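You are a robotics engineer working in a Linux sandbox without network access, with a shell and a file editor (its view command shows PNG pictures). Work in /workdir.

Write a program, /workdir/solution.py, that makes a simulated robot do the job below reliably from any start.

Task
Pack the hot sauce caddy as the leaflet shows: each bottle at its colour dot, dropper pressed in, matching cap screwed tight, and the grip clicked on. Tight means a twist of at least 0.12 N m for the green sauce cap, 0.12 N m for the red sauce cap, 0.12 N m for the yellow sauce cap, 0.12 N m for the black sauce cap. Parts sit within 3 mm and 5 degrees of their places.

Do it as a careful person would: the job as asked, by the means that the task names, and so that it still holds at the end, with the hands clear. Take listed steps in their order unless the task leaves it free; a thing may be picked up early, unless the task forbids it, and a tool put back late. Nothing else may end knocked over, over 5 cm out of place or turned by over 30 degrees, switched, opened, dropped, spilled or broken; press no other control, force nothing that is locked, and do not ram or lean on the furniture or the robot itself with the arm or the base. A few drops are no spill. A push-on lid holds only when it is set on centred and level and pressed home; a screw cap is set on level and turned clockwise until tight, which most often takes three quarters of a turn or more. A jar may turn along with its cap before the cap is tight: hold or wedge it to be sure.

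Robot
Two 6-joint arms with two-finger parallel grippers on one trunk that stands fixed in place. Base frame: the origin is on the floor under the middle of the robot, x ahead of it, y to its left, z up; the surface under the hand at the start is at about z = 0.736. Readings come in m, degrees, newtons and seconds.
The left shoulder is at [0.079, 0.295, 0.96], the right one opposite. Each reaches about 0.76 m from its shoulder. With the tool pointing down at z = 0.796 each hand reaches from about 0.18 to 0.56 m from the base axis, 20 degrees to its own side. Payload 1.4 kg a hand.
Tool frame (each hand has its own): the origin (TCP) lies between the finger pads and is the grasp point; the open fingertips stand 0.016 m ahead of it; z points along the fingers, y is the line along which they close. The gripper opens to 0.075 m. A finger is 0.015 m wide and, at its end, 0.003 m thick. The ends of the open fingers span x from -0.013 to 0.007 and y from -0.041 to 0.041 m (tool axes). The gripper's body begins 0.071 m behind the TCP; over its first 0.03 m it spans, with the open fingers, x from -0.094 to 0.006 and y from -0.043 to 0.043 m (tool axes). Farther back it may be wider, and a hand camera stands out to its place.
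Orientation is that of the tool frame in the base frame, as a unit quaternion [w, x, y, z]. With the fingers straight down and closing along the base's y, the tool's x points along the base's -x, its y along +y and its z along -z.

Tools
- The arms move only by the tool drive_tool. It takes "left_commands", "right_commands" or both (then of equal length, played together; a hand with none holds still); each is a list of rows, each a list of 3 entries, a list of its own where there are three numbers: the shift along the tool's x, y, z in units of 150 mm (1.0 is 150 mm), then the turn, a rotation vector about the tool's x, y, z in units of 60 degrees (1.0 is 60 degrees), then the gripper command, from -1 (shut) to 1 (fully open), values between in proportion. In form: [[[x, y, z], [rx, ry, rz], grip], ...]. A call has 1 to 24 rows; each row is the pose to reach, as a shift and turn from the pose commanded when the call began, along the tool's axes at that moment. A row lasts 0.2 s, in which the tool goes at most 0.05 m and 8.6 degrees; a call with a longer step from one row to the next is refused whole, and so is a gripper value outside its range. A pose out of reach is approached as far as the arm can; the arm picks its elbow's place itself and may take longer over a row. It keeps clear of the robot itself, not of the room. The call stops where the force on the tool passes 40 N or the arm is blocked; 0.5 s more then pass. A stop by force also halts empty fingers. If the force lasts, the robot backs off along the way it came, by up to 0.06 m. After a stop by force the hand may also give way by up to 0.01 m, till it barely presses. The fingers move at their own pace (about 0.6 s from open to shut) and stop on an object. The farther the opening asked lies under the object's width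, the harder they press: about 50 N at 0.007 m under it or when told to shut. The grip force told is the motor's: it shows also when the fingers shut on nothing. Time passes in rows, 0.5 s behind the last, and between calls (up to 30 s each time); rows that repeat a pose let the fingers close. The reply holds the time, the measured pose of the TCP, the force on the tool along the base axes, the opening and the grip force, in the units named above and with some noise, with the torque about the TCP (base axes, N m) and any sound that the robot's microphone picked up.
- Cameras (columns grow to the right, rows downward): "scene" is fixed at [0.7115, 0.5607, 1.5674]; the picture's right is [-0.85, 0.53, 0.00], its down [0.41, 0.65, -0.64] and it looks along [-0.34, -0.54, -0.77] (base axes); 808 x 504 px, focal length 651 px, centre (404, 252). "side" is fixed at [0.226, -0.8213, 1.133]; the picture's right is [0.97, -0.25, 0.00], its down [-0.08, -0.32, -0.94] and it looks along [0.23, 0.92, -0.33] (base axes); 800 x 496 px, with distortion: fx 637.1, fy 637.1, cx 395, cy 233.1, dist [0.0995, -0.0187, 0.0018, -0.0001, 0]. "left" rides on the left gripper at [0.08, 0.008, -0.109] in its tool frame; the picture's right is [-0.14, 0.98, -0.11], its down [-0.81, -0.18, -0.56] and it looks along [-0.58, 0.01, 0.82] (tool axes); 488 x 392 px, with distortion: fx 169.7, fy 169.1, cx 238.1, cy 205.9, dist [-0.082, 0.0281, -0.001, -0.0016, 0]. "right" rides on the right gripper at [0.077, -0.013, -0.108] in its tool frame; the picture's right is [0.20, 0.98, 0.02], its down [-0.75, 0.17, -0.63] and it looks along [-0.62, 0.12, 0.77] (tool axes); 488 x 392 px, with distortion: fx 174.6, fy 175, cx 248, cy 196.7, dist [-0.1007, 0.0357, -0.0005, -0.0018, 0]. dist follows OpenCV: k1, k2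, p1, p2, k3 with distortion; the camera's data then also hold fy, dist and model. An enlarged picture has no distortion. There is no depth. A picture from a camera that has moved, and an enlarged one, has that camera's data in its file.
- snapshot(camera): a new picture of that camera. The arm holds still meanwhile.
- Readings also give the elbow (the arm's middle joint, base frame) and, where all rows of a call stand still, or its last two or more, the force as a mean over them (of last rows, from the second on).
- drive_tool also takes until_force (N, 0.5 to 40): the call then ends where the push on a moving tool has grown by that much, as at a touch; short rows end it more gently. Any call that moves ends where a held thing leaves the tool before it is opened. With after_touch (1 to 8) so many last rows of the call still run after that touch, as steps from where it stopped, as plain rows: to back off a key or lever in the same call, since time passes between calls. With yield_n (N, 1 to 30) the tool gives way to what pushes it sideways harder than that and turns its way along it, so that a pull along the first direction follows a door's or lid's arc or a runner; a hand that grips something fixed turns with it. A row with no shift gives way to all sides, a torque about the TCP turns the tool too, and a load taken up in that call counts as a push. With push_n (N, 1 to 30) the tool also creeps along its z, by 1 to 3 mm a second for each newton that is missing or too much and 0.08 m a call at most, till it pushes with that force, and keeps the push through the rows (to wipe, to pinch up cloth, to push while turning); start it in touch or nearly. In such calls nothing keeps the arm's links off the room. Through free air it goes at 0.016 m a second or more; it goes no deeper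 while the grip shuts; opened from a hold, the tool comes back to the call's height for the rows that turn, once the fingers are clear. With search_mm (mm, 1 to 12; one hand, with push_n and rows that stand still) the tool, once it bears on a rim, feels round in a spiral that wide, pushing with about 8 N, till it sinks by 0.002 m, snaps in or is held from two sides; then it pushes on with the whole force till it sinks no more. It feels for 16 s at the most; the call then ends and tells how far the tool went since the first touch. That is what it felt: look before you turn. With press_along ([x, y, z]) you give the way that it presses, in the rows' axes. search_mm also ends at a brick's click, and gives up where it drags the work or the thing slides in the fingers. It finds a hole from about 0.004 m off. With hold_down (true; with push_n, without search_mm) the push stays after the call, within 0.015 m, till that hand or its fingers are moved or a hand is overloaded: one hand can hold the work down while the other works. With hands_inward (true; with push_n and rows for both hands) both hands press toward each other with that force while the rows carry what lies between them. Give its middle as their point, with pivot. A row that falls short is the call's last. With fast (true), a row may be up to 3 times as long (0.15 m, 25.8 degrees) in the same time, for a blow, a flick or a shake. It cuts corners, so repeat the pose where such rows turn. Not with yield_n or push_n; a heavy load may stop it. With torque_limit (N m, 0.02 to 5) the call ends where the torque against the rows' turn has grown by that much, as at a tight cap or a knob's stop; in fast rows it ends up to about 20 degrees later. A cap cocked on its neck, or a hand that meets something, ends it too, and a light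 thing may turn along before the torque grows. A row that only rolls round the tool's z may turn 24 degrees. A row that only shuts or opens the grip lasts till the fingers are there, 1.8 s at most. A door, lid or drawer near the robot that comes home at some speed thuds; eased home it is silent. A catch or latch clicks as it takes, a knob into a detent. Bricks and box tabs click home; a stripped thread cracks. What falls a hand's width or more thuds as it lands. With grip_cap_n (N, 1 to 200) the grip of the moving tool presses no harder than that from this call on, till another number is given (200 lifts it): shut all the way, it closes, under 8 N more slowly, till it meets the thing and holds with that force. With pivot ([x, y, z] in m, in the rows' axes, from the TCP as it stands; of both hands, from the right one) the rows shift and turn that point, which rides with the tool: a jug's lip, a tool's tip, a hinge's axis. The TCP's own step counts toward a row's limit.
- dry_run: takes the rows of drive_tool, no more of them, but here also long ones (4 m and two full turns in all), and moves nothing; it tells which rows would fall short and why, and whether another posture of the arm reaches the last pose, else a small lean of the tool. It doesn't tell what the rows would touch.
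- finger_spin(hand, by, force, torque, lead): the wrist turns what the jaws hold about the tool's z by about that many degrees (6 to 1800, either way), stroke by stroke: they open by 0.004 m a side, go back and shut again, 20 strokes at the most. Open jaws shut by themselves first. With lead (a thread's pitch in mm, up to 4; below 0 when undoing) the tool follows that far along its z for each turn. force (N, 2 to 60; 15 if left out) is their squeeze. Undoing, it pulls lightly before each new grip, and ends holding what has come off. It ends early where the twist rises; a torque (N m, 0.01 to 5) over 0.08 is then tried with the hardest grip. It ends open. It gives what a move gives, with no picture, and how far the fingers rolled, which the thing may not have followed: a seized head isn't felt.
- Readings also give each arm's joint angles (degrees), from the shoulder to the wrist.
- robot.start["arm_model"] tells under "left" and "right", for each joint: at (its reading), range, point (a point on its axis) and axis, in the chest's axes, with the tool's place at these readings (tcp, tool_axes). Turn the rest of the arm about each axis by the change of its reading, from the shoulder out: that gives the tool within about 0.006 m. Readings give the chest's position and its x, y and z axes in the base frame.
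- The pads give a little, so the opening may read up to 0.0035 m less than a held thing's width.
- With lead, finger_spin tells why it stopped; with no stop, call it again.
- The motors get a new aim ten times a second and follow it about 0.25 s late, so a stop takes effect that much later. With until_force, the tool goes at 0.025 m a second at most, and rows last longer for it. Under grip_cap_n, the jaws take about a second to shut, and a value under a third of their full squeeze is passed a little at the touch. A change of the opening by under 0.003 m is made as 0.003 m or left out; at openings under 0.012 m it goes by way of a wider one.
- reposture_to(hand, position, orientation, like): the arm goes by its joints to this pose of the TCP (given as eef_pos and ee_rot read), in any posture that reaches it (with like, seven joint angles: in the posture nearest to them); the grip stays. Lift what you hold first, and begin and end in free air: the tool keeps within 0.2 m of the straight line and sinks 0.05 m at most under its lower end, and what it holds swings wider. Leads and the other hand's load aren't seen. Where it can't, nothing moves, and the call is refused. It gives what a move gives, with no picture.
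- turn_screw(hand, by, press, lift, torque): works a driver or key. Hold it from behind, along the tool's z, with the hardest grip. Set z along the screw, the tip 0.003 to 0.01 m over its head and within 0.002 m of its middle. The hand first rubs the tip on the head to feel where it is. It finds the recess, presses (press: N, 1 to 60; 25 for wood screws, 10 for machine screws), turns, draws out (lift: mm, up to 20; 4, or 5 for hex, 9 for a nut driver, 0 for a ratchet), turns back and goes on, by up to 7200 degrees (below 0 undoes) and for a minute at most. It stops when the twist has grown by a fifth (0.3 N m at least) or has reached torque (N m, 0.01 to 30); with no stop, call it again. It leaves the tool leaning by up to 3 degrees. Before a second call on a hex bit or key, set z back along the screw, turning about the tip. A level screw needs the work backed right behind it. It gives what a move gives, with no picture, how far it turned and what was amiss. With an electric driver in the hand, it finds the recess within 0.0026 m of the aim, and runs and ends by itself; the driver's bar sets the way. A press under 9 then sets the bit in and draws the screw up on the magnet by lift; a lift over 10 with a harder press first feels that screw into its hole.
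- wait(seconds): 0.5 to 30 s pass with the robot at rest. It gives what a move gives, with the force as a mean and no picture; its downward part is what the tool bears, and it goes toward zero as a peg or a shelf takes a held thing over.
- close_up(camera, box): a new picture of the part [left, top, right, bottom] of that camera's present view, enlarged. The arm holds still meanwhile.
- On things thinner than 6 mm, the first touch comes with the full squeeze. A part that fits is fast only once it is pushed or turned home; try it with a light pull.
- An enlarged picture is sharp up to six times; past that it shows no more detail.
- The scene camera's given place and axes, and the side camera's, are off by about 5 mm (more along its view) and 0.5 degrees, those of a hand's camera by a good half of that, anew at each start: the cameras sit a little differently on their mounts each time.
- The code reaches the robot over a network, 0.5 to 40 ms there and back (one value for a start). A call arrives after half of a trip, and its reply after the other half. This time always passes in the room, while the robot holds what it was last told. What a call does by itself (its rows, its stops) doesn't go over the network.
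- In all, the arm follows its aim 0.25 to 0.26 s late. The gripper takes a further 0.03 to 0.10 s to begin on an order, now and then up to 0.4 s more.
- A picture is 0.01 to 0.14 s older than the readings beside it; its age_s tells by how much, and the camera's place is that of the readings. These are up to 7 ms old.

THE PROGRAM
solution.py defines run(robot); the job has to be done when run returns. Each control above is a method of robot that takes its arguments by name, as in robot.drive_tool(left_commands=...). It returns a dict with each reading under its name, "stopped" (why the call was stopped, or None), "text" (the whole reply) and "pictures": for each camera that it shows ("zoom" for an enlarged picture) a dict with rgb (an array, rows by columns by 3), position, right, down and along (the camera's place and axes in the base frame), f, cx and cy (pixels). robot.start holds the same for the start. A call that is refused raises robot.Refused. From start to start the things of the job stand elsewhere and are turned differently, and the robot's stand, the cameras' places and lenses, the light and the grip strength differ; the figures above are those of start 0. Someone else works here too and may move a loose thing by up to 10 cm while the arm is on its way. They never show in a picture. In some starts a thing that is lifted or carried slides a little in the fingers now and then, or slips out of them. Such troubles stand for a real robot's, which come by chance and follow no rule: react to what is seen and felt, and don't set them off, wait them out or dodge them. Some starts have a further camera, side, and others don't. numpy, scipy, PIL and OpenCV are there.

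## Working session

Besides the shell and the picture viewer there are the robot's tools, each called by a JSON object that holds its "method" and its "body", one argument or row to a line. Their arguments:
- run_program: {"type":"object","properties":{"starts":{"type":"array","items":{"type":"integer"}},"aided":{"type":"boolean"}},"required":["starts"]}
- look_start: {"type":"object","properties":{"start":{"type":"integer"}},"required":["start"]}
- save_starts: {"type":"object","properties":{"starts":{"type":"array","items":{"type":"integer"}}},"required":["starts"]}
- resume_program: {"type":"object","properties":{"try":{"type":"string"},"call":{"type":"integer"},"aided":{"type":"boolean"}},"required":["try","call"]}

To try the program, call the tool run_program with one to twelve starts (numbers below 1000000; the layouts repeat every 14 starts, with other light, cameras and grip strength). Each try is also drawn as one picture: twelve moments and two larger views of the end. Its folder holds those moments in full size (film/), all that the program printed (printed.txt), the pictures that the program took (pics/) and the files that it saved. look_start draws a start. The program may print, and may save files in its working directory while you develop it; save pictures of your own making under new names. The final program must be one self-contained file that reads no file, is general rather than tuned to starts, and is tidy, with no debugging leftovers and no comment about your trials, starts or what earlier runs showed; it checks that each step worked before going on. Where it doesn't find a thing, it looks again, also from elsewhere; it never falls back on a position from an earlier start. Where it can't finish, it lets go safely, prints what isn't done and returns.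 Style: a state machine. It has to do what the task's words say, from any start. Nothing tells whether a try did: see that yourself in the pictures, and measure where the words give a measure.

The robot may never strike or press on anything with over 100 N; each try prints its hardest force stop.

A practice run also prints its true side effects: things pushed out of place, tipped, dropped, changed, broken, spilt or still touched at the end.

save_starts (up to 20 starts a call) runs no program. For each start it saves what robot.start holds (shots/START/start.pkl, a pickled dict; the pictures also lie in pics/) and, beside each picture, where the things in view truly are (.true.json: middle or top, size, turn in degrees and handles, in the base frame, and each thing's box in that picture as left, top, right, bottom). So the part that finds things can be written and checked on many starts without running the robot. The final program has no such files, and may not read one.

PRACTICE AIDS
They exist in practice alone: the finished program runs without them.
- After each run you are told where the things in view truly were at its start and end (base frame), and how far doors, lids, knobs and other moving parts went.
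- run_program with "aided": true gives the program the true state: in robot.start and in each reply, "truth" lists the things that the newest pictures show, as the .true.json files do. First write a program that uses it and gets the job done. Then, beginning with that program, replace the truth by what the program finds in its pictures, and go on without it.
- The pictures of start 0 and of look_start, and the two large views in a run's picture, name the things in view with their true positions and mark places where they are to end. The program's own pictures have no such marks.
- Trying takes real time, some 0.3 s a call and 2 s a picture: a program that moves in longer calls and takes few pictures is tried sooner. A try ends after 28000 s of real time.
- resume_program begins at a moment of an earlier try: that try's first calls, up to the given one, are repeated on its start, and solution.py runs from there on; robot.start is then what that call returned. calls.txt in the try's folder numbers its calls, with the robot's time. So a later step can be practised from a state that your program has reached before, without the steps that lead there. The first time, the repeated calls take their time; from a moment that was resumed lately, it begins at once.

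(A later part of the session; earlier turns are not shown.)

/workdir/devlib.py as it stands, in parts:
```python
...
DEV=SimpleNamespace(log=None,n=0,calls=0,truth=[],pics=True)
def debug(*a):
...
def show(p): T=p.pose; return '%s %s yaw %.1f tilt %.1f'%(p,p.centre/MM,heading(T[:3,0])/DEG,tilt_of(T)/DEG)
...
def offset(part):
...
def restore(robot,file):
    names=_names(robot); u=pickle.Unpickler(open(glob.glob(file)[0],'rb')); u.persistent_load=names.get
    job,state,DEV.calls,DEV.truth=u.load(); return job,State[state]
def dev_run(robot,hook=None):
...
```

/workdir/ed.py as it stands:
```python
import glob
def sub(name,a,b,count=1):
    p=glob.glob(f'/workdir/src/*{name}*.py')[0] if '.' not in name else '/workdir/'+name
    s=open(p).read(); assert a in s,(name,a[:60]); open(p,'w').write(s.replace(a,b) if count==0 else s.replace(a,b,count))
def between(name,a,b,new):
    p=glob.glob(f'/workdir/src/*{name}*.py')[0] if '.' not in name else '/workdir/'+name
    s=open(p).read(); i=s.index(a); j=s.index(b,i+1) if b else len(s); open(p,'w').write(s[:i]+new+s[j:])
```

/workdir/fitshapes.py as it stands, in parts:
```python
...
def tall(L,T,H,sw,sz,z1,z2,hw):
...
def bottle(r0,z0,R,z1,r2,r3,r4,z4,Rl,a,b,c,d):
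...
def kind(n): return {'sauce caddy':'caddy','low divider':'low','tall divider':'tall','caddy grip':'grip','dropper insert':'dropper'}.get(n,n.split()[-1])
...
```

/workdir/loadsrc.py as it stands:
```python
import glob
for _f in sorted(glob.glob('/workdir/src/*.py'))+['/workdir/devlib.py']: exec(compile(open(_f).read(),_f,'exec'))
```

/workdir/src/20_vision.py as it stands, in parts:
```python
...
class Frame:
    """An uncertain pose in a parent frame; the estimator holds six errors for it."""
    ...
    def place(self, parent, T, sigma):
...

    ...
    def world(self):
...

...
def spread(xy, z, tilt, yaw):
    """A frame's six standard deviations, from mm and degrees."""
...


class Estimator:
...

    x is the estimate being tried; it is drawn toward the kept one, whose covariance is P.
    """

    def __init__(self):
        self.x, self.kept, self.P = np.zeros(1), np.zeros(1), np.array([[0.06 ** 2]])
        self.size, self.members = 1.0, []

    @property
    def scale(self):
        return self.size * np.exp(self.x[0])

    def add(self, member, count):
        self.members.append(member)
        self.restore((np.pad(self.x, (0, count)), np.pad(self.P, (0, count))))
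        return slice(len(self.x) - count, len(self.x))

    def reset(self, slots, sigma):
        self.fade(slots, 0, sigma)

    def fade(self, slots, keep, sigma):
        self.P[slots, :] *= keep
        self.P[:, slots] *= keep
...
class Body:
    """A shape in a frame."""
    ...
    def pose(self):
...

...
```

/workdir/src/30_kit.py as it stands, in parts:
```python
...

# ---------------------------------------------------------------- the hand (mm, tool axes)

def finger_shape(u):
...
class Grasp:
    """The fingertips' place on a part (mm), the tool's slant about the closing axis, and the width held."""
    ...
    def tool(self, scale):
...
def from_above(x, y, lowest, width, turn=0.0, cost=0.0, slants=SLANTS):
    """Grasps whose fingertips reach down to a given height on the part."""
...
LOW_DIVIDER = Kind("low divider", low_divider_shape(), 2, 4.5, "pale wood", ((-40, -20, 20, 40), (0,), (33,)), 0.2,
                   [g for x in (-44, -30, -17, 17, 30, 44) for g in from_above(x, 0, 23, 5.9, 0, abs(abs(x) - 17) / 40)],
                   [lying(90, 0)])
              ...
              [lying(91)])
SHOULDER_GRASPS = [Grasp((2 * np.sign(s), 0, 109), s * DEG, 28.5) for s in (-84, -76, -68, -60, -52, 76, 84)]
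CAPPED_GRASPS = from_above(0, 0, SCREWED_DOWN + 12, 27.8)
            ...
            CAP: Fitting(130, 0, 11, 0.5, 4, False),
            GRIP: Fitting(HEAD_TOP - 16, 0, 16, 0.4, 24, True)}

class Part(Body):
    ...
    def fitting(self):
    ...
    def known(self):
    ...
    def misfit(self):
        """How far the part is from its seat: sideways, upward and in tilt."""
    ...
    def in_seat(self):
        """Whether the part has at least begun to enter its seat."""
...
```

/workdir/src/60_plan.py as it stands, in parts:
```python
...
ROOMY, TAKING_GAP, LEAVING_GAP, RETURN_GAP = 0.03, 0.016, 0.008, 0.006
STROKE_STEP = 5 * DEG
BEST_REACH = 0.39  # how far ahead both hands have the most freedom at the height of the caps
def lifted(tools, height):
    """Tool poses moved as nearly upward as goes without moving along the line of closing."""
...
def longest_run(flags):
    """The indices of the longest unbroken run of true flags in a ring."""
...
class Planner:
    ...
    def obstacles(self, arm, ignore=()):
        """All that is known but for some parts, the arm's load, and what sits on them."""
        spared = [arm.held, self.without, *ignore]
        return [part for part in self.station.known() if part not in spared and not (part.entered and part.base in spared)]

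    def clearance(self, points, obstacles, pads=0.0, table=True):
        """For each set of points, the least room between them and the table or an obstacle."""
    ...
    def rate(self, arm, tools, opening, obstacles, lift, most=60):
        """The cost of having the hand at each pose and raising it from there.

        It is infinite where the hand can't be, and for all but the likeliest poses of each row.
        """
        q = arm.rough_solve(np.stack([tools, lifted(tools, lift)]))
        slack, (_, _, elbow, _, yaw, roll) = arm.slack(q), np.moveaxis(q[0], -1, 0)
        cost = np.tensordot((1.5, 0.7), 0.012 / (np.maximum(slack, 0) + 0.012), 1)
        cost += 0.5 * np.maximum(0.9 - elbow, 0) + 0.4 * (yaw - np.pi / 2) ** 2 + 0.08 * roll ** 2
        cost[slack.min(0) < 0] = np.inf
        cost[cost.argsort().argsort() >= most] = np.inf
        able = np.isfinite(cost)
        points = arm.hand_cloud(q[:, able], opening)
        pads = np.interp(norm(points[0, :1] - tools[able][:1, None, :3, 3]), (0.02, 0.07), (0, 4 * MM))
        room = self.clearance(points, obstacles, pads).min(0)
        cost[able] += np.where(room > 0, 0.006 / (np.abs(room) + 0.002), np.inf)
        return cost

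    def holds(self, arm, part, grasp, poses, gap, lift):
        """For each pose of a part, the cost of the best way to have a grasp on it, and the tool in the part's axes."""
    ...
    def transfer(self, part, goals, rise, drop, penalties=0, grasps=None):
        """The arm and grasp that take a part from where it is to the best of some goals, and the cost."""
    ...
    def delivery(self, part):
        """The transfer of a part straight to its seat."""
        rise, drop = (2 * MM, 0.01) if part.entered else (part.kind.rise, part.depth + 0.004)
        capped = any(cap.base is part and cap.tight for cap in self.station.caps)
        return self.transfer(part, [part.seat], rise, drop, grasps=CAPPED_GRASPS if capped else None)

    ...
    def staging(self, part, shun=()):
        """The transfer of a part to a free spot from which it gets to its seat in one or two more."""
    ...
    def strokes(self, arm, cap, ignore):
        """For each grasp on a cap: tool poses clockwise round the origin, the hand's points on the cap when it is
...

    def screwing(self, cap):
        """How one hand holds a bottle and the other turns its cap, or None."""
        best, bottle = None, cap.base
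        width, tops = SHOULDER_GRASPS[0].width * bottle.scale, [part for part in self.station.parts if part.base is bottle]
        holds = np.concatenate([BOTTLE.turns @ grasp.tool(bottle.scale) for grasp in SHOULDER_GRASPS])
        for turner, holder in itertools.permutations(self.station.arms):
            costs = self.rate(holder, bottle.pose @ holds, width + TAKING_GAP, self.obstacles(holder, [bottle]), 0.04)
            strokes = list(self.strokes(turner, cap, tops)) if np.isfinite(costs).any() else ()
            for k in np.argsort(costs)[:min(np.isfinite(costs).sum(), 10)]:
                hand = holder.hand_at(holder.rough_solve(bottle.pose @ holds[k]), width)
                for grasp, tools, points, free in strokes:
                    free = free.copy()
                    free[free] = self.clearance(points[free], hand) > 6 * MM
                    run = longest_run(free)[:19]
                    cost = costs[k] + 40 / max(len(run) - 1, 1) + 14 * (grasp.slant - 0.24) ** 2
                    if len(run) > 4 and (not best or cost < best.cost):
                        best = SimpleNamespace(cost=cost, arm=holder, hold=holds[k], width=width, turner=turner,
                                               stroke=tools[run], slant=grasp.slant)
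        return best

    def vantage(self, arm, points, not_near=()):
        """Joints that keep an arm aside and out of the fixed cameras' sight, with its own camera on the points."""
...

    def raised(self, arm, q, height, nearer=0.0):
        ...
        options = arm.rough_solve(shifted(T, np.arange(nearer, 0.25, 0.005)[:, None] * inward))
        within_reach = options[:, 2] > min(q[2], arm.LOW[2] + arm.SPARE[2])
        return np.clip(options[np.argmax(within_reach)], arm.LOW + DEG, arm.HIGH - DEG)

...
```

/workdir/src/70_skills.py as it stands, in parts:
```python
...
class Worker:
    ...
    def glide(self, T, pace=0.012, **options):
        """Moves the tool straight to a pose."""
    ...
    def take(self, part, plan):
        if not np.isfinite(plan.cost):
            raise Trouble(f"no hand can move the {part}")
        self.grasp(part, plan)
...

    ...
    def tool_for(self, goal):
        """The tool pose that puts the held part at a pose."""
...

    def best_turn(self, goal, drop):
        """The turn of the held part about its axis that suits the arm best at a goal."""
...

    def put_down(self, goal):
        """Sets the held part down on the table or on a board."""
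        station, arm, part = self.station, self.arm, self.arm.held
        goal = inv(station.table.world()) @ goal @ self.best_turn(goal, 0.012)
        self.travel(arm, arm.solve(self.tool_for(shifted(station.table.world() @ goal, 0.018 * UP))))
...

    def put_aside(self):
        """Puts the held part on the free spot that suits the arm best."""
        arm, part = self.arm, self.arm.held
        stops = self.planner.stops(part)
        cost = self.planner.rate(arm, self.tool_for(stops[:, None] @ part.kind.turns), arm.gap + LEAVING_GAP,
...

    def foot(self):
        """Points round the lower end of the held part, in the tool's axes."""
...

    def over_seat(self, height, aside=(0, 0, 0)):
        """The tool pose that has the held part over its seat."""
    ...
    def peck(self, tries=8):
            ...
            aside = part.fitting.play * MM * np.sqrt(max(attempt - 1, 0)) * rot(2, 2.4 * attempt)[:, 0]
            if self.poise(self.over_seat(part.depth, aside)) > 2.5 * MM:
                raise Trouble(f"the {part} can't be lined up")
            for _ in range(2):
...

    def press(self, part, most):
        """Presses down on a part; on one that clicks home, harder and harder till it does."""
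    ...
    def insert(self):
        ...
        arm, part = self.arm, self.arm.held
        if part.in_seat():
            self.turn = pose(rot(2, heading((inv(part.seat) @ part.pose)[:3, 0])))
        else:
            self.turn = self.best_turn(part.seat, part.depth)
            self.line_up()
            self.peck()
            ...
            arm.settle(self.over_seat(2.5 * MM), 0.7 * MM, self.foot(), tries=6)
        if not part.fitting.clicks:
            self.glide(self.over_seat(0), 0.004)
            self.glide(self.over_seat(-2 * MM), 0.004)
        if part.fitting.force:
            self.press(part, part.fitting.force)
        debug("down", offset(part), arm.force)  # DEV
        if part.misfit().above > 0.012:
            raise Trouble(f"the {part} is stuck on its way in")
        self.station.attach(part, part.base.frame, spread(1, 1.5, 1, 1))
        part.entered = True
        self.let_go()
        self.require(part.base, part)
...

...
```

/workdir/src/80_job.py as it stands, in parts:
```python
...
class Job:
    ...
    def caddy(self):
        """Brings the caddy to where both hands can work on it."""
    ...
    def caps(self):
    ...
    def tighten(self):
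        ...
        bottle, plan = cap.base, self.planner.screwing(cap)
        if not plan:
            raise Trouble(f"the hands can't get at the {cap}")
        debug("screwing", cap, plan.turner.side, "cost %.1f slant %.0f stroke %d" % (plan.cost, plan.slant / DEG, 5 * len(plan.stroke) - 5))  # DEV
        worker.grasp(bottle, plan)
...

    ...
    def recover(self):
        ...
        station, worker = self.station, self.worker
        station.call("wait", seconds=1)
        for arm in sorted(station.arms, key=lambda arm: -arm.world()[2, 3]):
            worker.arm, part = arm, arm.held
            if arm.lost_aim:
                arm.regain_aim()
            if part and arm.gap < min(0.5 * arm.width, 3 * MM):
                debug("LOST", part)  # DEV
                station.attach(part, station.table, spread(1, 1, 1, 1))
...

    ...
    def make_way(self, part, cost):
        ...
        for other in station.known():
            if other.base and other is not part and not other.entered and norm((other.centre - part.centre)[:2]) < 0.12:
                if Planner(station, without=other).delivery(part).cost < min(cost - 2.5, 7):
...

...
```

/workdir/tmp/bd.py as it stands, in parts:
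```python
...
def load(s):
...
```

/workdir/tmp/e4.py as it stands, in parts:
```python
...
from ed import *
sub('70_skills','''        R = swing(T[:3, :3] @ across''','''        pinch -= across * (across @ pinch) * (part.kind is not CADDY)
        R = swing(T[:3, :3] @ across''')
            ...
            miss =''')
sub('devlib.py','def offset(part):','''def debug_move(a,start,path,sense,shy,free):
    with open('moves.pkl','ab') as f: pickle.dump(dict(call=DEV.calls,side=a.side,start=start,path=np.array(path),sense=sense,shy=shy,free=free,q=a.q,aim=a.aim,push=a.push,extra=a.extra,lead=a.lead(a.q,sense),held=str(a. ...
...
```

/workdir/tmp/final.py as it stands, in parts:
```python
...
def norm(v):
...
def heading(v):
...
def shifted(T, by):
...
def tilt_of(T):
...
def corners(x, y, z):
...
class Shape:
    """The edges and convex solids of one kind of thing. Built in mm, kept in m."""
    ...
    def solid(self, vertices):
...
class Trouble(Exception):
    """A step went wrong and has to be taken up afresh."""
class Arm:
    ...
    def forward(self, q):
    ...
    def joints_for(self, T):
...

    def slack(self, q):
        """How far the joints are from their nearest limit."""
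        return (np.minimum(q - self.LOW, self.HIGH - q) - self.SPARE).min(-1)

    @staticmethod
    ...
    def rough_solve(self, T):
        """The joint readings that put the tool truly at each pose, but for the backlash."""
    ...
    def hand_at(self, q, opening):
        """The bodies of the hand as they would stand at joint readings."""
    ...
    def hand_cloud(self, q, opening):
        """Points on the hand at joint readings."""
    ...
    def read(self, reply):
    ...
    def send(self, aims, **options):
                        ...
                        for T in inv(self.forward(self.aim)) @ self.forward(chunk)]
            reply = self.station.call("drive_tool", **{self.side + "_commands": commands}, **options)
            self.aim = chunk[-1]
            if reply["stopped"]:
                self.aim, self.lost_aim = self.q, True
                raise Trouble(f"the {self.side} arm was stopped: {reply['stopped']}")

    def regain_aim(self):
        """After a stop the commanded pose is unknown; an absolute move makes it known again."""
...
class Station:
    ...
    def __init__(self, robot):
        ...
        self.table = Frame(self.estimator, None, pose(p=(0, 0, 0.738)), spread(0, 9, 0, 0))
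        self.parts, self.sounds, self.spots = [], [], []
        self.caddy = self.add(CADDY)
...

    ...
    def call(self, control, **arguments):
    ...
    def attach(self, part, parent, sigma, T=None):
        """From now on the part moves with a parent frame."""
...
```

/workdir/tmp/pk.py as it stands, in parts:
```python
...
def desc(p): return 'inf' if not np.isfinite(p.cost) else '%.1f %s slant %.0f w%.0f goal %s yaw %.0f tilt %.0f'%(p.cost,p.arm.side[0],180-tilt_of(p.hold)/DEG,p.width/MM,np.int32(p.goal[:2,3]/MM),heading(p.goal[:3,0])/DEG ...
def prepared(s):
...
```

```bash
cd /workdir && cat > tmp/lo.py <<'E'
import sys; A=sys.argv[1:]; sys.argv=sys.argv[:1]
exec(open('/workdir/tmp/pk.py').read())
for s in map(int,A):
    job,st,P=prepared(s); t0=time.time(); low=st.low
    T=inv(low.pose)@st.tall.pose
    print(s,'tall in low',T[:3,3]/MM,'direct',desc(P.delivery(low)),'| staging',desc(P.staging(low)))
    for x in (-50,-44,-30,-17,17,30,44,50):
        print('  x',x,' '.join('%4.1f'%P.holds(st.arms[1],low,g,[low.pose],TAKING_GAP,.024)[0][0] for g in from_above(x,0,25,5.9,slants=np.array([-45,-38,-30,-20,-10,0,10,20,30,38,45,52,58])*DEG)))
E
python tmp/lo.py 0 1 3 5 11
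```

```text
0 tall in low [  7.7 -51.4  -0.0] direct 2.9 r slant 10 w6 goal [390   0] yaw 90 tilt 0 | staging 5.5 r slant 10 w6 goal [ 368 -122] yaw 45 tilt 0
  x -50  inf  inf  3.5  3.2  2.8  2.9  2.9  inf  inf  inf  inf  inf  inf
  x -44  inf  inf  inf  3.1  2.8  3.0  2.9  inf  inf  inf  inf  inf  inf
  x -30  inf  inf  inf  3.0  3.0  2.9  2.9  inf  inf  inf  inf  inf  inf
  x -17  inf  inf  inf  inf  2.9  3.0  2.6  3.2  inf  inf  inf  inf  inf
  x 17  inf  inf  inf  inf  inf  2.7  2.9  2.7  3.1  inf  inf  inf  inf
  x 30  inf  inf  inf  inf  inf  inf  2.7  2.9  2.7  3.2  inf  inf  inf
  x 44  inf  inf  inf  inf  inf  inf  2.6  2.9  2.8  2.8  3.4  inf  inf
  x 50  inf  inf  inf  inf  inf  inf  2.6  2.7  2.9  2.8  2.9  inf  inf
1 tall in low [-17.1 -45.1  -0.5] direct inf | staging 5.2 r slant 0 w6 goal [ 367 -159] yaw 90 tilt 0
  x -50  inf  inf  inf  inf  inf  inf  inf  inf  inf  inf  inf  2.1  2.0
  x -44  inf  inf  inf  inf  inf  inf  inf  inf  inf  inf  inf  inf  2.2
  x -30  inf  inf  inf  inf  inf  inf  inf  inf  inf  inf  inf  inf  inf
  x -17  inf  inf  inf  inf  inf  inf  inf  inf  inf  inf  inf  inf  inf
  x 17  3.3  inf  inf  inf  inf  inf  inf  inf  inf  inf  inf  inf  inf
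  x 30  1.9  1.8  inf  inf  inf  inf  inf  inf  inf  inf  inf  inf  inf
  x 44  2.4  1.3  1.6  1.9  inf  0.9  inf  inf  inf  inf  inf  inf  inf
  x 50  inf  1.7  1.0  1.7  inf  0.9  1.4  inf  inf  inf  inf  inf  inf
3 tall in low [ 15.2 -43.7  -0.0] direct inf | staging 5.9 r slant 10 w6 goal [507  15] yaw 90 tilt 0
  x -50  inf  inf  inf  inf  inf  inf  inf  inf  inf  2.5  2.4  1.3  1.4
  x -44  inf  inf  inf  inf  inf  inf  inf  inf  inf  2.7  2.5  1.3  1.4
  x -30  inf  inf  inf  inf  inf  inf  inf  inf  inf  inf  2.8  2.5  1.6
  x -17  inf  inf  inf  inf  inf  inf  inf  inf  inf  inf  inf  2.8  2.6
  x 17  inf  1.5  1.0  1.7  inf  inf  inf  inf  inf  inf  inf  inf  inf
  x 30  inf  1.1  1.0  1.0  1.3  inf  inf  inf  inf  inf  inf  inf  inf
  x 44  1.3  1.1  1.0  1.0  1.0  1.0  inf  inf  inf  inf  inf  inf  inf
  x 50  1.3  1.1  0.9  0.8  0.9  1.0  2.8  inf  inf  inf  inf  inf  inf
5 tall in low [  1.5 -52.6  -0.2] direct 3.1 r slant 0 w6 goal [390   0] yaw 90 tilt 0 | staging 5.2 r slant 20 w6 goal [371 122] yaw 0 tilt 0
  x -50  inf  inf  inf  inf  inf  inf  3.2  3.2  1.9  1.6  1.5  1.7  inf
  x -44  inf  2.7  inf  inf  inf  inf  2.5  inf  2.2  1.7  1.6  1.6  inf
  x -30  inf  inf  2.2  inf  inf  inf  inf  3.0  inf  2.2  1.8  1.7  2.2
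  x -17  inf  inf  1.6  2.0  3.2  inf  inf  inf  inf  3.5  2.2  1.9  1.9
  x 17  1.4  1.0  1.0  1.1  1.2  1.6  2.5  inf  inf  inf  inf  inf  3.1
  x 30  inf  1.4  0.9  0.9  1.0  1.2  1.7  2.9  inf  inf  inf  inf  inf
  x 44  inf  1.1  0.9  0.9  0.9  1.0  1.3  2.8  3.0  inf  inf  inf  inf
  x 50  2.5  1.0  0.8  0.7  0.8  1.0  1.2  2.6  2.4  inf  inf  inf  inf
11 tall in low [-13.4 -46.4  -0.4] direct inf | staging 5.6 r slant 10 w6 goal [335 122] yaw 0 tilt 0
  x -50  inf  inf  inf  inf  inf  inf  inf  inf  inf  inf  inf  1.6  3.2
  x -44  inf  inf  inf  inf  inf  inf  inf  inf  inf  inf  inf  2.8  2.1
  x -30  inf  inf  inf  inf  inf  inf  inf  inf  inf  inf  inf  inf  3.2
  x -17  inf  inf  inf  inf  inf  inf  inf  inf  inf  inf  inf  inf  inf
  x 17  1.5  1.6  2.1  inf  inf  inf  inf  inf  inf  inf  inf  inf  inf
  x 30  1.1  1.0  1.4  2.0  1.7  inf  inf  inf  inf  inf  inf  inf  inf
  x 44  1.6  1.0  0.9  1.3  0.9  1.9  inf  inf  inf  inf  inf  inf  inf
  x 50  inf  1.3  1.0  0.9  0.7  1.2  inf  inf  inf  inf  inf  inf  inf
```

```bash
cd /workdir && python - <<'E'
from ed import *
# reach of the true pose
sub('40_arm','''    def slack(self, q):
        """How far the joints are from their nearest limit."""
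        return (np.minimum(q - self.LOW, self.HIGH - q) - self.SPARE).min(-1)
''','''    def elbow(self, q):
        """The elbow's angle as it is read or as the tool's true place asks for, whichever is straighter."""
        return np.minimum(q[..., 2], self.joints_for(shifted(self.forward(q), self.slide @ self.errors))[..., 2])

    def slack(self, q):
        """How far the joints are from their nearest limit."""
        room = np.minimum(q - self.LOW, self.HIGH - q)
        room[..., 2] = np.minimum(room[..., 2], self.elbow(q) - self.LOW[2])
        return (room - self.SPARE).min(-1)
''')
sub('60_plan',"within_reach = options[:, 2] > min(q[2], arm.LOW[2] + arm.SPARE[2])","within_reach = arm.elbow(options) > min(arm.elbow(q), arm.LOW[2] + arm.SPARE[2])")
sub('60_plan','''        cost += 0.5 * np.maximum(0.9 - elbow, 0) + 0.4 * (yaw - np.pi / 2) ** 2 + 0.08 * roll ** 2
''','''        cost += 4 * np.maximum(1.1 - elbow, 0) ** 2 + 0.3 * (yaw - np.pi / 2) ** 2 + 0.25 * (yaw - np.pi / 2) ** 6
        cost += 0.08 * roll ** 2
        for T in self.station.mishaps:
            cost += 2 * np.exp(-np.sum(((tools - T) / [0.6, 0.6, 0.6, 0.05]) ** 2, (-1, -2)))
''')
sub('50_station',"self.parts, self.sounds, self.spots = [], [], []","self.trunk = Body(trunk_shape(), Frame(self.estimator))\n        self.parts, self.sounds, self.spots, self.mishaps = [], [], [], []")
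sub('30_kit','''# ---------------------------------------------------------------- the hand (mm, tool axes)
''','''# ---------------------------------------------------------------- the robot (mm; the hand in the tool's axes)

def trunk_shape():
    return Shape(50, scaled=False).solid(corners((-100, 168), (-470, 470), (700, 878)))

''')
sub('60_plan','''        """All that is known but for some parts, the arm's load, and what sits on them."""
        spared = [arm.held, self.without, *ignore]
        return [part for part in self.station.known() if part not in spared and not (part.entered and part.base in spared)]
''','''        """The trunk and all that is known but for some parts, the arm's load, and what sits on them."""
        spared = [arm.held, self.without, *ignore]
        return [self.station.trunk] + [part for part in self.station.known() if not part.rides_on(spared)]
''')
sub('30_kit','''    @property
    def seat(self):''','''    def rides_on(self, parts):
        """Whether the part is one of some parts, or sits on one of them."""
        return self in parts or (self.entered and self.base.rides_on(parts))

    @property
    def seat(self):''')
sub('30_kit',"Fitting(HEAD_TOP - 16, 0, 16, 0.4, 24, True)","Fitting(HEAD_TOP - 11.5, 0, 11.5, 0.4, 33, True)")
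sub('30_kit','''[g for x in (-44, -30, -17, 17, 30, 44) for g in from_above(x, 0, 23, 5.9, 0, abs(abs(x) - 17) / 40)],''',
'''[g for x, z in ((17, 23), (32, 25), (47, 28)) for u in (-1, 1)
                    for g in from_above(u * x, 0, z, 5.9, 0, (x - 17) / 60, np.r_[-38 * DEG, SLANTS, 58 * DEG])],''')
sub('30_kit','''    @property
    def depth(self):''','''    @property
    def releases(self):
        """The heights over its seat at which the part may be let go; the low divider slides home by itself."""
        return np.array([0, 0.012, 0.022] if self.kind is LOW_DIVIDER and not self.entered else [0]) * self.scale

    @property
    def depth(self):''')
sub('60_plan','''        return self.transfer(part, [part.seat], rise, drop, grasps=CAPPED_GRASPS if capped else None)''',
'''        goals = shifted(part.seat, part.releases[:, None] * UP)
        return self.transfer(part, goals, rise, drop, RELEASE_COST * part.releases, CAPPED_GRASPS if capped else None)''')
sub('60_plan',"STROKE_STEP = 5 * DEG","STROKE_STEP, RELEASE_COST = 5 * DEG, 40")
sub('80_job',"if other.base and other is not part and not other.entered and norm((other.centre - part.centre)[:2]) < 0.12:",
"loose = other.base and not other.entered and other not in (part, station.tall, station.low)\n            if loose and norm((other.centre - part.centre)[:2]) < 0.12:")
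between('70_skills','    def best_turn','    def put_down','''    def best_turn(self, goals, drop, penalties=0):
        """Which of some goals, and which turn of the held part about its axis, suits the arm best."""
        arm, turns = self.arm, self.arm.held.kind.turns
        cost = self.planner.rate(arm, self.tool_for(np.reshape(goals, (-1, 1, 4, 4)) @ turns), arm.gap + LEAVING_GAP,
                                 self.planner.obstacles(arm), drop, 60 // (len(goals) + 1) + 3)
        if not np.isfinite(cost).any():
            raise Trouble(f"the {arm.held} can't be set down as it is held")
        best = (cost.min(1) + penalties).argmin()
        return best, turns[cost[best].argmin()]

''')
sub('70_skills',"goal @ self.best_turn(goal, 0.012)","goal @ self.best_turn([goal], 0.012)[1]")
between('70_skills','''        arm, part = self.arm, self.arm.held
        stops = self.planner.stops(part)''','    def foot','''        stops = self.planner.stops(self.arm.held)
        self.put_down(stops[self.best_turn(stops, 0.012)[0]])

''')
sub('70_skills','''        if part.in_seat():
            self.turn = pose(rot(2, heading((inv(part.seat) @ part.pose)[:3, 0])))
        else:
            self.turn = self.best_turn(part.seat, part.depth)
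''','''        releases = part.releases
        if part.in_seat():
            best, self.turn = 0, pose(rot(2, heading((inv(part.seat) @ part.pose)[:3, 0])))
        else:
            best, self.turn = self.best_turn(shifted(part.seat, releases[:, None] * UP), part.depth, RELEASE_COST * releases)
''')
sub('70_skills','''        if not part.fitting.clicks:
            self.glide(self.over_seat(0), 0.004)
            self.glide(self.over_seat(-2 * MM), 0.004)
        if part.fitting.force:
            self.press(part, part.fitting.force)
        debug("down", offset(part), arm.force)  # DEV
        if part.misfit().above > 0.012:
            raise Trouble(f"the {part} is stuck on its way in")
        self.station.attach(part, part.base.frame, spread(1, 1.5, 1, 1))
''','''        if not part.fitting.clicks:
            self.glide(self.over_seat(releases[best]), 0.004)
        if not part.fitting.clicks and not best:
            self.glide(self.over_seat(-2 * MM), 0.004)
        if part.fitting.force and not best:
            self.press(part, part.fitting.force)
        debug("down", offset(part), arm.force)  # DEV
        if part.misfit().above > releases[best] + 0.012:
            raise Trouble(f"the {part} is stuck on its way in")
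        self.station.attach(part, part.base.frame, spread(1, 1.5 + 3 * best, 1, 1), shifted(part.pose, -releases[best] * UP))
''')
sub('70_skills','''> 2.5 * MM:
                raise Trouble(f"the {part} can't be lined up")''','''> 2.5 * MM:
                continue''')
sub('80_job','''        station.call("wait", seconds=1)
        for arm in sorted(station.arms, key=lambda arm: -arm.world()[2, 3]):
            worker.arm, part = arm, arm.held
            if arm.lost_aim:
                arm.regain_aim()
''','''        station.call("wait", seconds=1)
        station.mishaps += [worker.arm.world()] if worker.arm else []
        for arm in sorted(station.arms, key=lambda arm: -arm.world()[2, 3]):
            worker.arm, part = arm, arm.held
            if arm.lost_aim:
                arm.regain_aim()
''')
sub('40_arm','''            reply = self.station.call("drive_tool", **{self.side + "_commands": commands}, **options)
            self.aim = chunk[-1]
            if reply["stopped"]:
                self.aim, self.lost_aim = self.q, True
                raise Trouble(f"the {self.side} arm was stopped: {reply['stopped']}")
''','''            self.lost_aim = True
            stopped = self.station.call("drive_tool", **{self.side + "_commands": commands}, **options)["stopped"]
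            if stopped:
                raise Trouble(f"the {self.side} arm was stopped: {stopped}")
            self.aim, self.lost_aim = chunk[-1], False
''')
sub('devlib.py',"job,state,DEV.calls,DEV.truth=u.load(); return","job,state,DEV.calls,DEV.truth=u.load(); upgrade(job); return")
open('devlib.py','a').write('''def upgrade(job):
    st=job.station
    if not hasattr(st,'trunk'):
        st.trunk=Body(trunk_shape(),Frame(st.estimator)); st.mishaps=[]
    job.planner.without=None
''')
E
cat > tmp/pl.py <<'E'
import sys; A=sys.argv[1:]; sys.argv=sys.argv[:1]
exec(open('/workdir/tmp/pk.py').read())
for s in map(int,A):
    job,st,P=prepared(s); t0=time.time(); low=st.low; a=P.delivery(low)
    r='%.0f x%.0f'%((a.goal-low.seat)[2,3]/MM,a.hold[0,3]/MM) if np.isfinite(a.cost) else ''
    st.attach(low,st.caddy.frame,np.zeros(6),low.seat); low.entered=True
    print(s,'berth',desc(job.b),'| low',desc(a)[:16],r,'| tall',desc(P.delivery(st.tall))[:20],'%.1fs'%(time.time()-t0))
E
python tmp/pl.py 0 1 2 3 4 5 6 7 8 9 10 11 12; grep -n "farther than\|TEXT" runs/032_start4/log.txt | head -20; grep -n "TROUBLE" runs/032_start4/log.txt | head
```

```text
0 berth 2.5 r slant 30 w7 goal [390   0] yaw 0 tilt 0 | low 3.7 r slant 10 w 0 x17 | tall 1.5 r slant 38 w47 g 0.3s
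1 berth 2.6 r slant 30 w7 goal [390 -20] yaw 0 tilt 0 | low 4.4 r slant 0 w6 21 x45 | tall 1.4 r slant 30 w47 g 0.3s
2 berth 2.3 r slant 10 w7 goal [390  -5] yaw 0 tilt 0 | low 1.3 r slant 0 w6 0 x-15 | tall 0.7 r slant 10 w6 go 0.3s
3 berth 2.9 r slant 20 w8 goal [400  45] yaw 0 tilt 0 | low 4.6 r slant 58 w 21 x-39 | tall 1.4 r slant 30 w48 g 0.3s
4 berth 2.6 r slant 10 w8 goal [390 -45] yaw 0 tilt 0 | low 1.7 r slant 10 w 0 x-16 | tall 1.3 r slant 20 w53 g 0.4s
5 berth 2.3 r slant 20 w8 goal [390   0] yaw 0 tilt 0 | low 2.8 r slant 0 w6 13 x-18 | tall 1.3 r slant 30 w53 g 0.4s
6 berth 3.2 l slant 38 w7 goal [390  20] yaw 0 tilt 0 | low 1.5 r slant 10 w 0 x-17 | tall 1.7 r slant 38 w47 g 0.3s
7 berth 2.2 r slant 10 w8 goal [390   0] yaw 0 tilt 0 | low 1.3 r slant 10 w 0 x-18 | tall 1.3 r slant 30 w50 g 0.3s
8 berth 2.4 r slant 10 w8 goal [390 -35] yaw 0 tilt 0 | low 1.3 r slant 0 w6 0 x-16 | tall 1.2 r slant 20 w49 g 0.3s
9 berth 2.7 r slant 20 w8 goal [390  55] yaw 0 tilt 0 | low 1.2 r slant 10 w 0 x-19 | tall 1.3 r slant 38 w6 go 0.3s
10 berth 3.8 l slant 0 w8 goal [390  95] yaw 0 tilt 0 | low 2.6 l slant 45 w 0 x-10 | tall 1.7 r slant 45 w49 g 0.3s
11 berth 2.4 r slant 10 w8 goal [390  30] yaw 0 tilt 0 | low 5.4 r slant 52 w 22 x-54 | tall 1.2 r slant 20 w49 g 0.3s
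12 berth 2.4 r slant 10 w7 goal [390 -25] yaw 0 tilt 0 | low 1.3 r slant 0 w5 0 x-15 | tall 1.1 r slant 20 w5 go 0.4s
294:[671] TEXT heard: snap
339:[755] TEXT heard: snap
383:[832] TEXT heard: snap
411:[880] TEXT heard: snap
499:[1103] TROUBLE RECOVER row 1 steps farther than a row can; nothing moved
424:[906] TROUBLE CAPS the hand doesn't get to the yellow cap
442:[947] TROUBLE CAPS the hand doesn't get to the yellow cap
460:[994] TROUBLE CAPS the hand doesn't get to the yellow cap
478:[1043] TROUBLE CAPS the hand doesn't get to the yellow cap
496:[1094] TROUBLE CAPS the hand doesn't get to the yellow cap
499:[1103] TROUBLE RECOVER row 1 steps farther than a row can; nothing moved
517:[1147] TROUBLE CAPS the hand doesn't get to the yellow cap
535:[1194] TROUBLE CAPS the hand doesn't get to the yellow cap
548:[1221] TROUBLE CAPS the yellow cap has been tried too often
```

```bash
cd /workdir && grep -n "screwing\|TROUBLE" runs/032_start{5,7,9,12}/log.txt | cut -c1-150 | head -30; ls runs/032_start9/ck | tail -22 | tr '\n' ' '; cat > tmp/sc.py <<'E'
import sys; A=sys.argv[1:]; sys.argv=sys.argv[:1]
exec(open('/workdir/tmp/pk.py').read())
f=sorted(glob.glob('/workdir/runs/032_start9/ck/*'))[-2]
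job,state=restore(SimpleNamespace(),f); st=job.station; P=job.planner
print(show(st.caddy),[ (a.slide@a.errors)/MM for a in st.arms],[a.errors[:6]/DEG for a in st.arms])
cap=st.caps[1]; bottle=cap.base; print(show(cap))
width, tops = SHOULDER_GRASPS[0].width * bottle.scale, [part for part in st.parts if part.base is bottle]
holds = np.concatenate([BOTTLE.turns @ grasp.tool(bottle.scale) for grasp in SHOULDER_GRASPS])
for turner, holder in itertools.permutations(st.arms):
    tools=bottle.pose@holds; q=holder.rough_solve(tools); sl=holder.slack(q)
    room=P.clearance(holder.hand_cloud(q,width+TAKING_GAP),P.obstacles(holder,[bottle]))
    room2=P.clearance(holder.hand_cloud(holder.rough_solve(lifted(tools,.04)),width+TAKING_GAP),P.obstacles(holder,[bottle]))
    costs = P.rate(holder, tools, width + TAKING_GAP, P.obstacles(holder, [bottle]), 0.04)
    print('holder',holder.side,np.isfinite(costs).sum())
    for k in np.flatnonzero((sl>0)&(room>-.003)): print('  slant %.0f az %.0f slack %.0f room %.1f %.1f cost %.1f'%(SHOULDER_GRASPS[k//24].slant/DEG,heading(-tools[k,:3,2])/DEG,sl[k]/DEG,room[k]/MM,room2[k]/MM,costs[k]),q[k]/DEG)
    for grasp, tools, points, free in P.strokes(turner, cap, tops): print('  turner slant %2.0f'%(grasp.slant/DEG),''.join('#' if x else '.' for x in free))
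E
python tmp/sc.py
```

```text
runs/032_start5/log.txt:101:[205] TROUBLE DIVIDERS the low divider is stuck on its way in
runs/032_start5/log.txt:225:[535] TROUBLE BOTTLES the caddy isn't where it was
runs/032_start5/log.txt:248:[591] TROUBLE BOTTLES the caddy isn't where it was
runs/032_start5/log.txt:284:[686] TROUBLE BOTTLES the caddy isn't where it was
runs/032_start5/log.txt:307:[746] TROUBLE BOTTLES the caddy isn't where it was
runs/032_start5/log.txt:330:[802] TROUBLE BOTTLES the caddy isn't where it was
runs/032_start5/log.txt:365:[893] TROUBLE BOTTLES the caddy isn't where it was
runs/032_start5/log.txt:388:[948] TROUBLE BOTTLES the caddy isn't where it was
runs/032_start5/log.txt:407:[996] TROUBLE BOTTLES the red bottle has been tried too often
runs/032_start7/log.txt:406:[876] screwing black cap left cost 6.9 slant 7 stroke 40
runs/032_start7/log.txt:535:[1267] screwing yellow cap left cost 8.1 slant 28 stroke 35
runs/032_start7/log.txt:676:[1644] screwing green cap right cost 4.9 slant 21 stroke 65
runs/032_start7/log.txt:780:[1946] screwing red cap right cost 5.0 slant 21 stroke 65
runs/032_start7/log.txt:854:[2202] TROUBLE GRIP the grip can't be lined up
runs/032_start9/log.txt:388:[847] TROUBLE DROPPERS the dropper isn't where it was
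runs/032_start9/log.txt:446:[964] screwing yellow cap right cost 5.0 slant 21 stroke 60
runs/032_start9/log.txt:532:[1241] screwing black cap right cost 4.9 slant 21 stroke 60
runs/032_start9/log.txt:611:[1496] TROUBLE TIGHTEN the hands can't get at the red cap
runs/032_start9/log.txt:620:[1516] TROUBLE TIGHTEN the hands can't get at the red cap
runs/032_start9/log.txt:629:[1535] TROUBLE TIGHTEN the hands can't get at the red cap
runs/032_start9/log.txt:638:[1556] TROUBLE TIGHTEN the hands can't get at the red cap
runs/032_start9/log.txt:647:[1575] TROUBLE TIGHTEN the hands can't get at the red cap
runs/032_start9/log.txt:656:[1595] TROUBLE TIGHTEN the hands can't get at the red cap
runs/032_start9/log.txt:665:[1614] TROUBLE TIGHTEN the red cap has been tried too often
runs/032_start12/log.txt:462:[978] screwing yellow cap right cost 5.2 slant 21 stroke 65
runs/032_start12/log.txt:541:[1247] screwing green cap left cost 4.5 slant 14 stroke 90
runs/032_start12/log.txt:547:[1264] TROUBLE TIGHTEN the hand doesn't get to the green bottle
runs/032_start12/log.txt:558:[1287] screwing green cap left cost 4.9 slant 21 stroke 70
runs/032_start12/log.txt:659:[1580] screwing black cap right cost 5.5 slant 21 stroke 55
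runs/032_start12/log.txt:764:[1873] screwing red cap left cost 5.4 slant 21 stroke 55
0796.pkl 0847.pkl 0858.pkl 0879.pkl 0911.pkl 0964.pkl 1176.pkl 1241.pkl 1438.pkl 1496.pkl 1507.pkl 1516.pkl 1527.pkl 1535.pkl 1546.pkl 1556.pkl 1567.pkl 1575.pkl 1586.pkl 1595.pkl 1606.pkl 1614.pkl caddy [389.3  54.3 768.2] yaw 179.7 tilt 0.4 [array([9.2, 0.3, 2.3]), array([15.2, -3.7, -1.5])] [array([-0.3, -0.4,  0.1,  1.1,  0.0, -0.3]), array([-0.6, -0.1,  0.0,  2.4, -3.1, -1.1])]
red cap [422.0  23.6 899.2] yaw 179.7 tilt 0.3
holder right 15
  slant -76 az -60 slack 6 room 7.0 16.2 cost 2.7 [22.0 74.8 52.5 80.7 19.4 59.8]
  slant -68 az -75 slack 7 room 10.9 19.7 cost 1.8 [ 22.2  48.7  98.7  13.4  26.2 109.0]
  slant -68 az -60 slack 18 room 6.6 16.5 cost 1.8 [22.2 66.9 61.1 69.0 26.5 70.2]
  slant -60 az -75 slack 10 room 10.5 19.9 cost 1.4 [ 22.9  45.8  96.7  22.1  34.0 106.0]
  slant -60 az -60 slack 23 room 6.2 16.9 cost 1.5 [22.9 61.5 65.4 63.5 34.0 76.3]
  slant -52 az -75 slack 11 room 10.2 20.1 cost 1.2 [ 24.0  43.3  94.6  28.6  42.0 105.1]
  slant -52 az -60 slack 26 room 6.0 17.1 cost 1.4 [23.9 57.2 67.7 60.8 41.6 80.7]
  slant 76 az -150 slack 21 room -1.8 0.4 cost inf [ 50.4  27.2 139.8 -65.1 112.5   6.4]
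  slant 76 az -120 slack 22 room 5.7 5.8 cost 1.5 [ 36.1  27.5 139.1 -64.4  69.6  -4.9]
  slant 76 az -105 slack 29 room 10.8 10.8 cost 0.7 [ 30.3  29.5 132.7 -56.0  49.8 -12.3]
  slant 76 az -90 slack 28 room 16.7 16.8 cost 1.0 [ 26.6  32.6 122.2 -38.6  32.7 -24.7]
  slant 76 az -75 slack 16 room 11.4 19.6 cost 1.9 [ 24.8  38.5 103.1   1.9  20.0 -53.9]
  slant 76 az -60 slack 4 room 7.1 16.2 cost inf [  24.6   61.0   58.6   80.1   18.2 -111.5]
  slant 84 az -135 slack 1 room -2.9 -0.6 cost inf [ 43.1  34.2 144.2 -85.5  90.9   1.1]
  slant 84 az -120 slack 3 room 6.3 6.4 cost 1.2 [ 35.3  34.9 141.7 -83.1  68.2  -1.5]
  slant 84 az -105 slack 10 room 11.5 11.5 cost 1.0 [ 29.1  36.6 135.2 -76.4  47.2  -4.9]
  slant 84 az -90 slack 23 room 12.7 17.5 cost 1.3 [ 25.2  39.1 125.6 -63.9  28.7 -11.3]
  slant 84 az -75 slack 9 room 12.1 19.6 cost 2.7 [ 23.4  41.4 110.4 -28.7  13.2 -34.4]
  turner slant  0 ................###############.....................................#...
  turner slant  7 ...#########################.......................................#.#..
  turner slant 14 .....###################............................................###.
  turner slant 21 .......##############...............................................#.#.
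  turner slant 28 ..........########..........................................##..####..##
  turner slant 36 ..........######.............................................#########..
  turner slant 44 ..........##..................................................########..
holder left 0
  slant 76 az -150 slack 9 room -1.8 0.4 cost inf [ 59.1  41.7  94.4  36.3 166.1  84.0]
  turner slant  0 .........#######........................................................
  turner slant  7 ......#########................................###......................
  turner slant 14 .....######....................................#######..............###.
  turner slant 21 .......###....................................##########............####
  turner slant 28 ..............................................################..####..##
  turner slant 36 ..............................................########################..
  turner slant 44 ...............................................#######################..
```

```bash
cd /workdir && cat > tmp/sc2.py <<'E'
import sys; A=sys.argv[1:]; sys.argv=sys.argv[:1]
exec(open('/workdir/tmp/pk.py').read())
f=sorted(glob.glob('/workdir/runs/032_start9/ck/*'))[-2]
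job,state=restore(SimpleNamespace(),f); st=job.station; P=job.planner
def build(x,y,yaw,scale):
    st.estimator.size=scale; z=np.zeros(6)
    st.caddy.frame.place(st.table,pose(rot(2,yaw*DEG),(x,y,0)),z)
    for b,c in zip(st.bottles,CELLS): b.place[:2]=np.multiply(c,(DOT_X,DOT_Y))
    for c in st.caps: c.place[2]=SCREWED_DOWN
    for p in [st.low,st.tall,*st.bottles,*st.droppers,*st.caps]: st.attach(p,p.base.frame,z,p.seat); p.found=p.entered=p.fitted=True
    for p in st.boards+[st.grip]: p.found=False
if __name__=='__main__' and not A:
  G=[Grasp((d*np.sign(s),0,109),s*DEG,28.5) for d in(2,) for s in (-92,-84,-76,-68,-60,-52,68,76,84,90,96)]+[Grasp((d*np.sign(s),0,72),s*DEG,43) for d in(2,) for s in (-84,-76,-68,-60)]
  for x,y,yaw,scale in ((.389,.054,0,1.057),(.39,0,0,1),(.39,0,0,.93),(.43,0,0,1.05),(.39,0,20,1.05),(.35,0,0,1.05)):
    build(x,y,yaw,scale); print(x,y,yaw,scale)
    for cap,cell in zip(st.caps,CELLS):
        out=[]
        for g in G:
            SHOULDER_GRASPS[:]=[g]; p=P.screwing(cap); out.append('%s%2d'%(p.turner.side[0],5*len(p.stroke)-5) if p else ' - ')
        print('  ',cell,*out,flush=True)
E
time python tmp/sc2.py
```

```text
0.389 0.054 0 1.057
   (-1, -1)  -   -   -   -  r30  -   -   -   -   -   -   -   -   -   - 
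   (1, -1)  -   -  l40 l30  -   -   -   -   -  l25  -   -   -   -  l30
   (-1, 1)  -  r75 r40 r35 r35  -   -   -   -   -   -   -   -   -  r20
   (1, 1)  -   -  r35 r30  -   -   -   -   -   -   -   -   -   -  r30
0.39 0 0 1
   (-1, -1)  -  l90 l40 l25 l25  -   -   -   -   -   -   -   -   -  l30
   (1, -1)  -  l90 l45 l30  -   -   -   -   -   -   -   -   -  l45  - 
   (-1, 1)  -  r90 r70 r30 r30  -   -   -   -   -   -   -   -   -  r30
   (1, 1)  -  r90 r70 r25  -   -   -   -   -   -   -   -   -  r45  - 
0.39 0 0 0.93
   (-1, -1)  -  l85 l65 l30 l25  -   -   -   -   -   -   -   -   -   - 
   (1, -1)  -  l85 l65 l40  -   -   -   -   -   -   -   -   -  l40  - 
   (-1, 1)  -  r85 r70 r45 r30  -   -   -   -   -   -   -   -   -   - 
   (1, 1)  -  r85 r65 r40  -   -   -   -   -   -   -   -   -  r40  - 
0.43 0 0 1.05
   (-1, -1)  -  l90 l35 l60  -   -   -   -   -   -   -   -   -   -   - 
   (1, -1)  -  l60 l35 l25  -   -   -   -   -   -   -   -   -   -  l25
   (-1, 1)  -  r85 r65 r30 r25  -   -   -   -   -   -   -   -   -   - 
   (1, 1)  -  r60 r60 r25  -   -   -   -   -   -   -   -   -   -  r25
0.39 0 20 1.05
   (-1, -1)  -  l85 l35 l35  -   -   -   -   -   -   -   -   -   -  l25
   (1, -1)  -  l85 l35  -   -   -   -   -   -   -   -   -   -   -  l25
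   (-1, 1)  -   -   -   -   -   -   -   -   -   -   -   -   -   -   - 
   (1, 1)  -   -  r70 r35 r30  -   -   -   -   -   -   -   -   -   - 
0.35 0 0 1.05
   (-1, -1)  -   -  l40 l60  -   -   -   -   -   -   -   -   -   -   - 
   (1, -1)  -  l85 l40 l25  -   -   -   -   -   -   -   -   -   -  l25
   (-1, 1)  -   -  r70 r35 r35  -   -   -   -   -   -   -   -   -   - 
   (1, 1)  -  r85 r70 r35  -   -   -   -   -   -   -   -   -   -  r25
real	0m40.708s
user	0m39.768s
sys	0m0.827s
```

```bash
cd /workdir && python - <<'E'
from ed import *
between('60_plan','    def screwing','    def vantage','''    def screwing(self, cap):
        """How one hand holds a bottle and the other turns its cap, and the cost."""
        best, bottle = SimpleNamespace(cost=np.inf), cap.base
        width, tops = SHOULDER_GRASPS[0].width * bottle.scale, [part for part in self.station.parts if part.base is bottle]
        holds = np.array([pose(rot(2, np.arange(72) * 5 * DEG)) @ grasp.tool(bottle.scale) for grasp in SHOULDER_GRASPS])
        for turner, holder in itertools.permutations(self.station.arms):
            costs = self.rate(holder, bottle.pose @ holds, width + TAKING_GAP, self.obstacles(holder, [bottle]), 0.04, 12)
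            strokes = list(self.strokes(turner, cap, tops)) if np.isfinite(costs).any() else ()
            for holding, hold in zip(costs[np.isfinite(costs)], holds[np.isfinite(costs)]):
                hand = holder.hand_at(holder.rough_solve(bottle.pose @ hold), width)
                for grasp, tools, points, free in strokes:
                    cost, free = holding + 14 * (grasp.slant - 0.24) ** 2, free.copy()
                    if cost + 40 / np.clip(free.sum() - 1, 1, 18) < best.cost:
                        free[free] = self.clearance(points[free], hand) > 5 * MM
                        run = longest_run(free)[:19]
                        if len(run) > 4 and cost + 40 / (len(run) - 1) < best.cost:
                            best = SimpleNamespace(cost=cost + 40 / (len(run) - 1), arm=holder, hold=hold, width=width,
                                                   turner=turner, stroke=tools[run])
        return best

''')
sub('30_kit',"SHOULDER_GRASPS = [Grasp((2 * np.sign(s), 0, 109), s * DEG, 28.5) for s in (-84, -76, -68, -60, -52, 76, 84)]","SHOULDER_GRASPS = [Grasp((-2, 0, 109), -s * DEG, 28.5) for s in (84, 80, 75, 68, 60, 52)]")
sub('80_job',"        if not plan:\n","        if not np.isfinite(plan.cost):\n")
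sub('80_job','"cost %.1f slant %.0f stroke %d" % (plan.cost, plan.slant / DEG,','"cost %.1f slant %.0f stroke %d" % (plan.cost, 180 - tilt_of(plan.stroke[0]) / DEG,')
E
cat > tmp/sc3.py <<'E'
import sys; B=sys.argv[1:]; sys.argv=[sys.argv[0],'x']
exec(open('/workdir/tmp/sc2.py').read())
if B[0]!='0': SHOULDER_GRASPS[:]=[Grasp((-2,0,float(B[0])),-s*DEG,28.5+(109-float(B[0]))*.72) for s in (84,80,75,68,60,52)]
for a in st.arms: a.errors[:9]=0
for yaw in (0,20,45):
  print('yaw',yaw)
  for x in (.31,.35,.39,.43,.47,.51):
    row=[]
    for y in ((0,.05,.1,.15) if not yaw else (-.1,-.05,0,.05,.1)):
        build(x,y,yaw,1.03); o=''
        for cap in st.caps:
            p=P.screwing(cap); o+='%d'%((5*len(p.stroke)-5)//10) if np.isfinite(p.cost) else '-'
        row.append(o)
    print(x,*row,flush=True)
print(time.process_time())
E
python tmp/sc3.py 0 > tmp/a.txt & python tmp/sc3.py 98 > tmp/b.txt; wait; paste tmp/a.txt tmp/b.txt | column -t -s$'\t'
```

```text
bash: column: command not found
```

```bash
cd /workdir && paste tmp/a.txt tmp/b.txt | expand -t 40
```

```text
yaw 0                                   yaw 0
0.31 9969 5999 -996 -923                0.31 4956 -966 -966 -923
0.35 9999 4999 4955 3922                0.35 9956 4966 -955 2922
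0.39 9999 9986 4943 5922                0.39 9666 4946 3943 2622
0.43 8686 9933 5932 49--                0.43 8646 4653 3632 59--
0.47 3333 8542 372- 4---                0.47 6333 8542 362- 4---
0.51 5252 623- 6-2- 4---                0.51 5252 623- 6-2- 4---
yaw 20                                  yaw 20
0.31 96-6 99-9 99-9 99-9 9986           0.31 96-2 99-6 96-6 96-6 96-6
0.35 56-9 99-9 99-9 9958 9963           0.35 56-3 99-4 99-6 99-6 99-3
0.39 3326 8629 9929 9944 9962           0.39 3324 8626 99-6 99-4 9662
0.43 -249 3356 9655 9972 9962           0.43 -236 3326 9624 9972 9662
0.47 --56 2254 3352 8652 925-           0.47 --54 2254 3322 8672 935-
0.51 --34 --42 225- 235- 7-4-           0.51 --34 --52 225- 435- 7-4-
yaw 45                                  yaw 45
0.31 65-- 99-- 99-- 99-9 99-5           0.31 54-- 96-- 99-- 99-- 99-5
0.35 5443 95-3 99-3 99-6 99-4           0.35 53-2 95-2 96-- 99-- 99-4
0.39 3243 6533 9533 9523 9523           0.39 3-23 54-2 95-2 95-2 95-3
0.43 2-43 3244 7534 9624 9623           0.43 2-46 3-43 7--3 9-24 9-23
0.47 --44 2-44 3-54 7-44 9-52           0.47 --44 2-66 3-36 6-24 9-22
0.51 --45 --45 2-54 3-44 3-7-           0.51 --43 --43 2-64 3-64 5-6-
125.264332548                           110.704567126
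```

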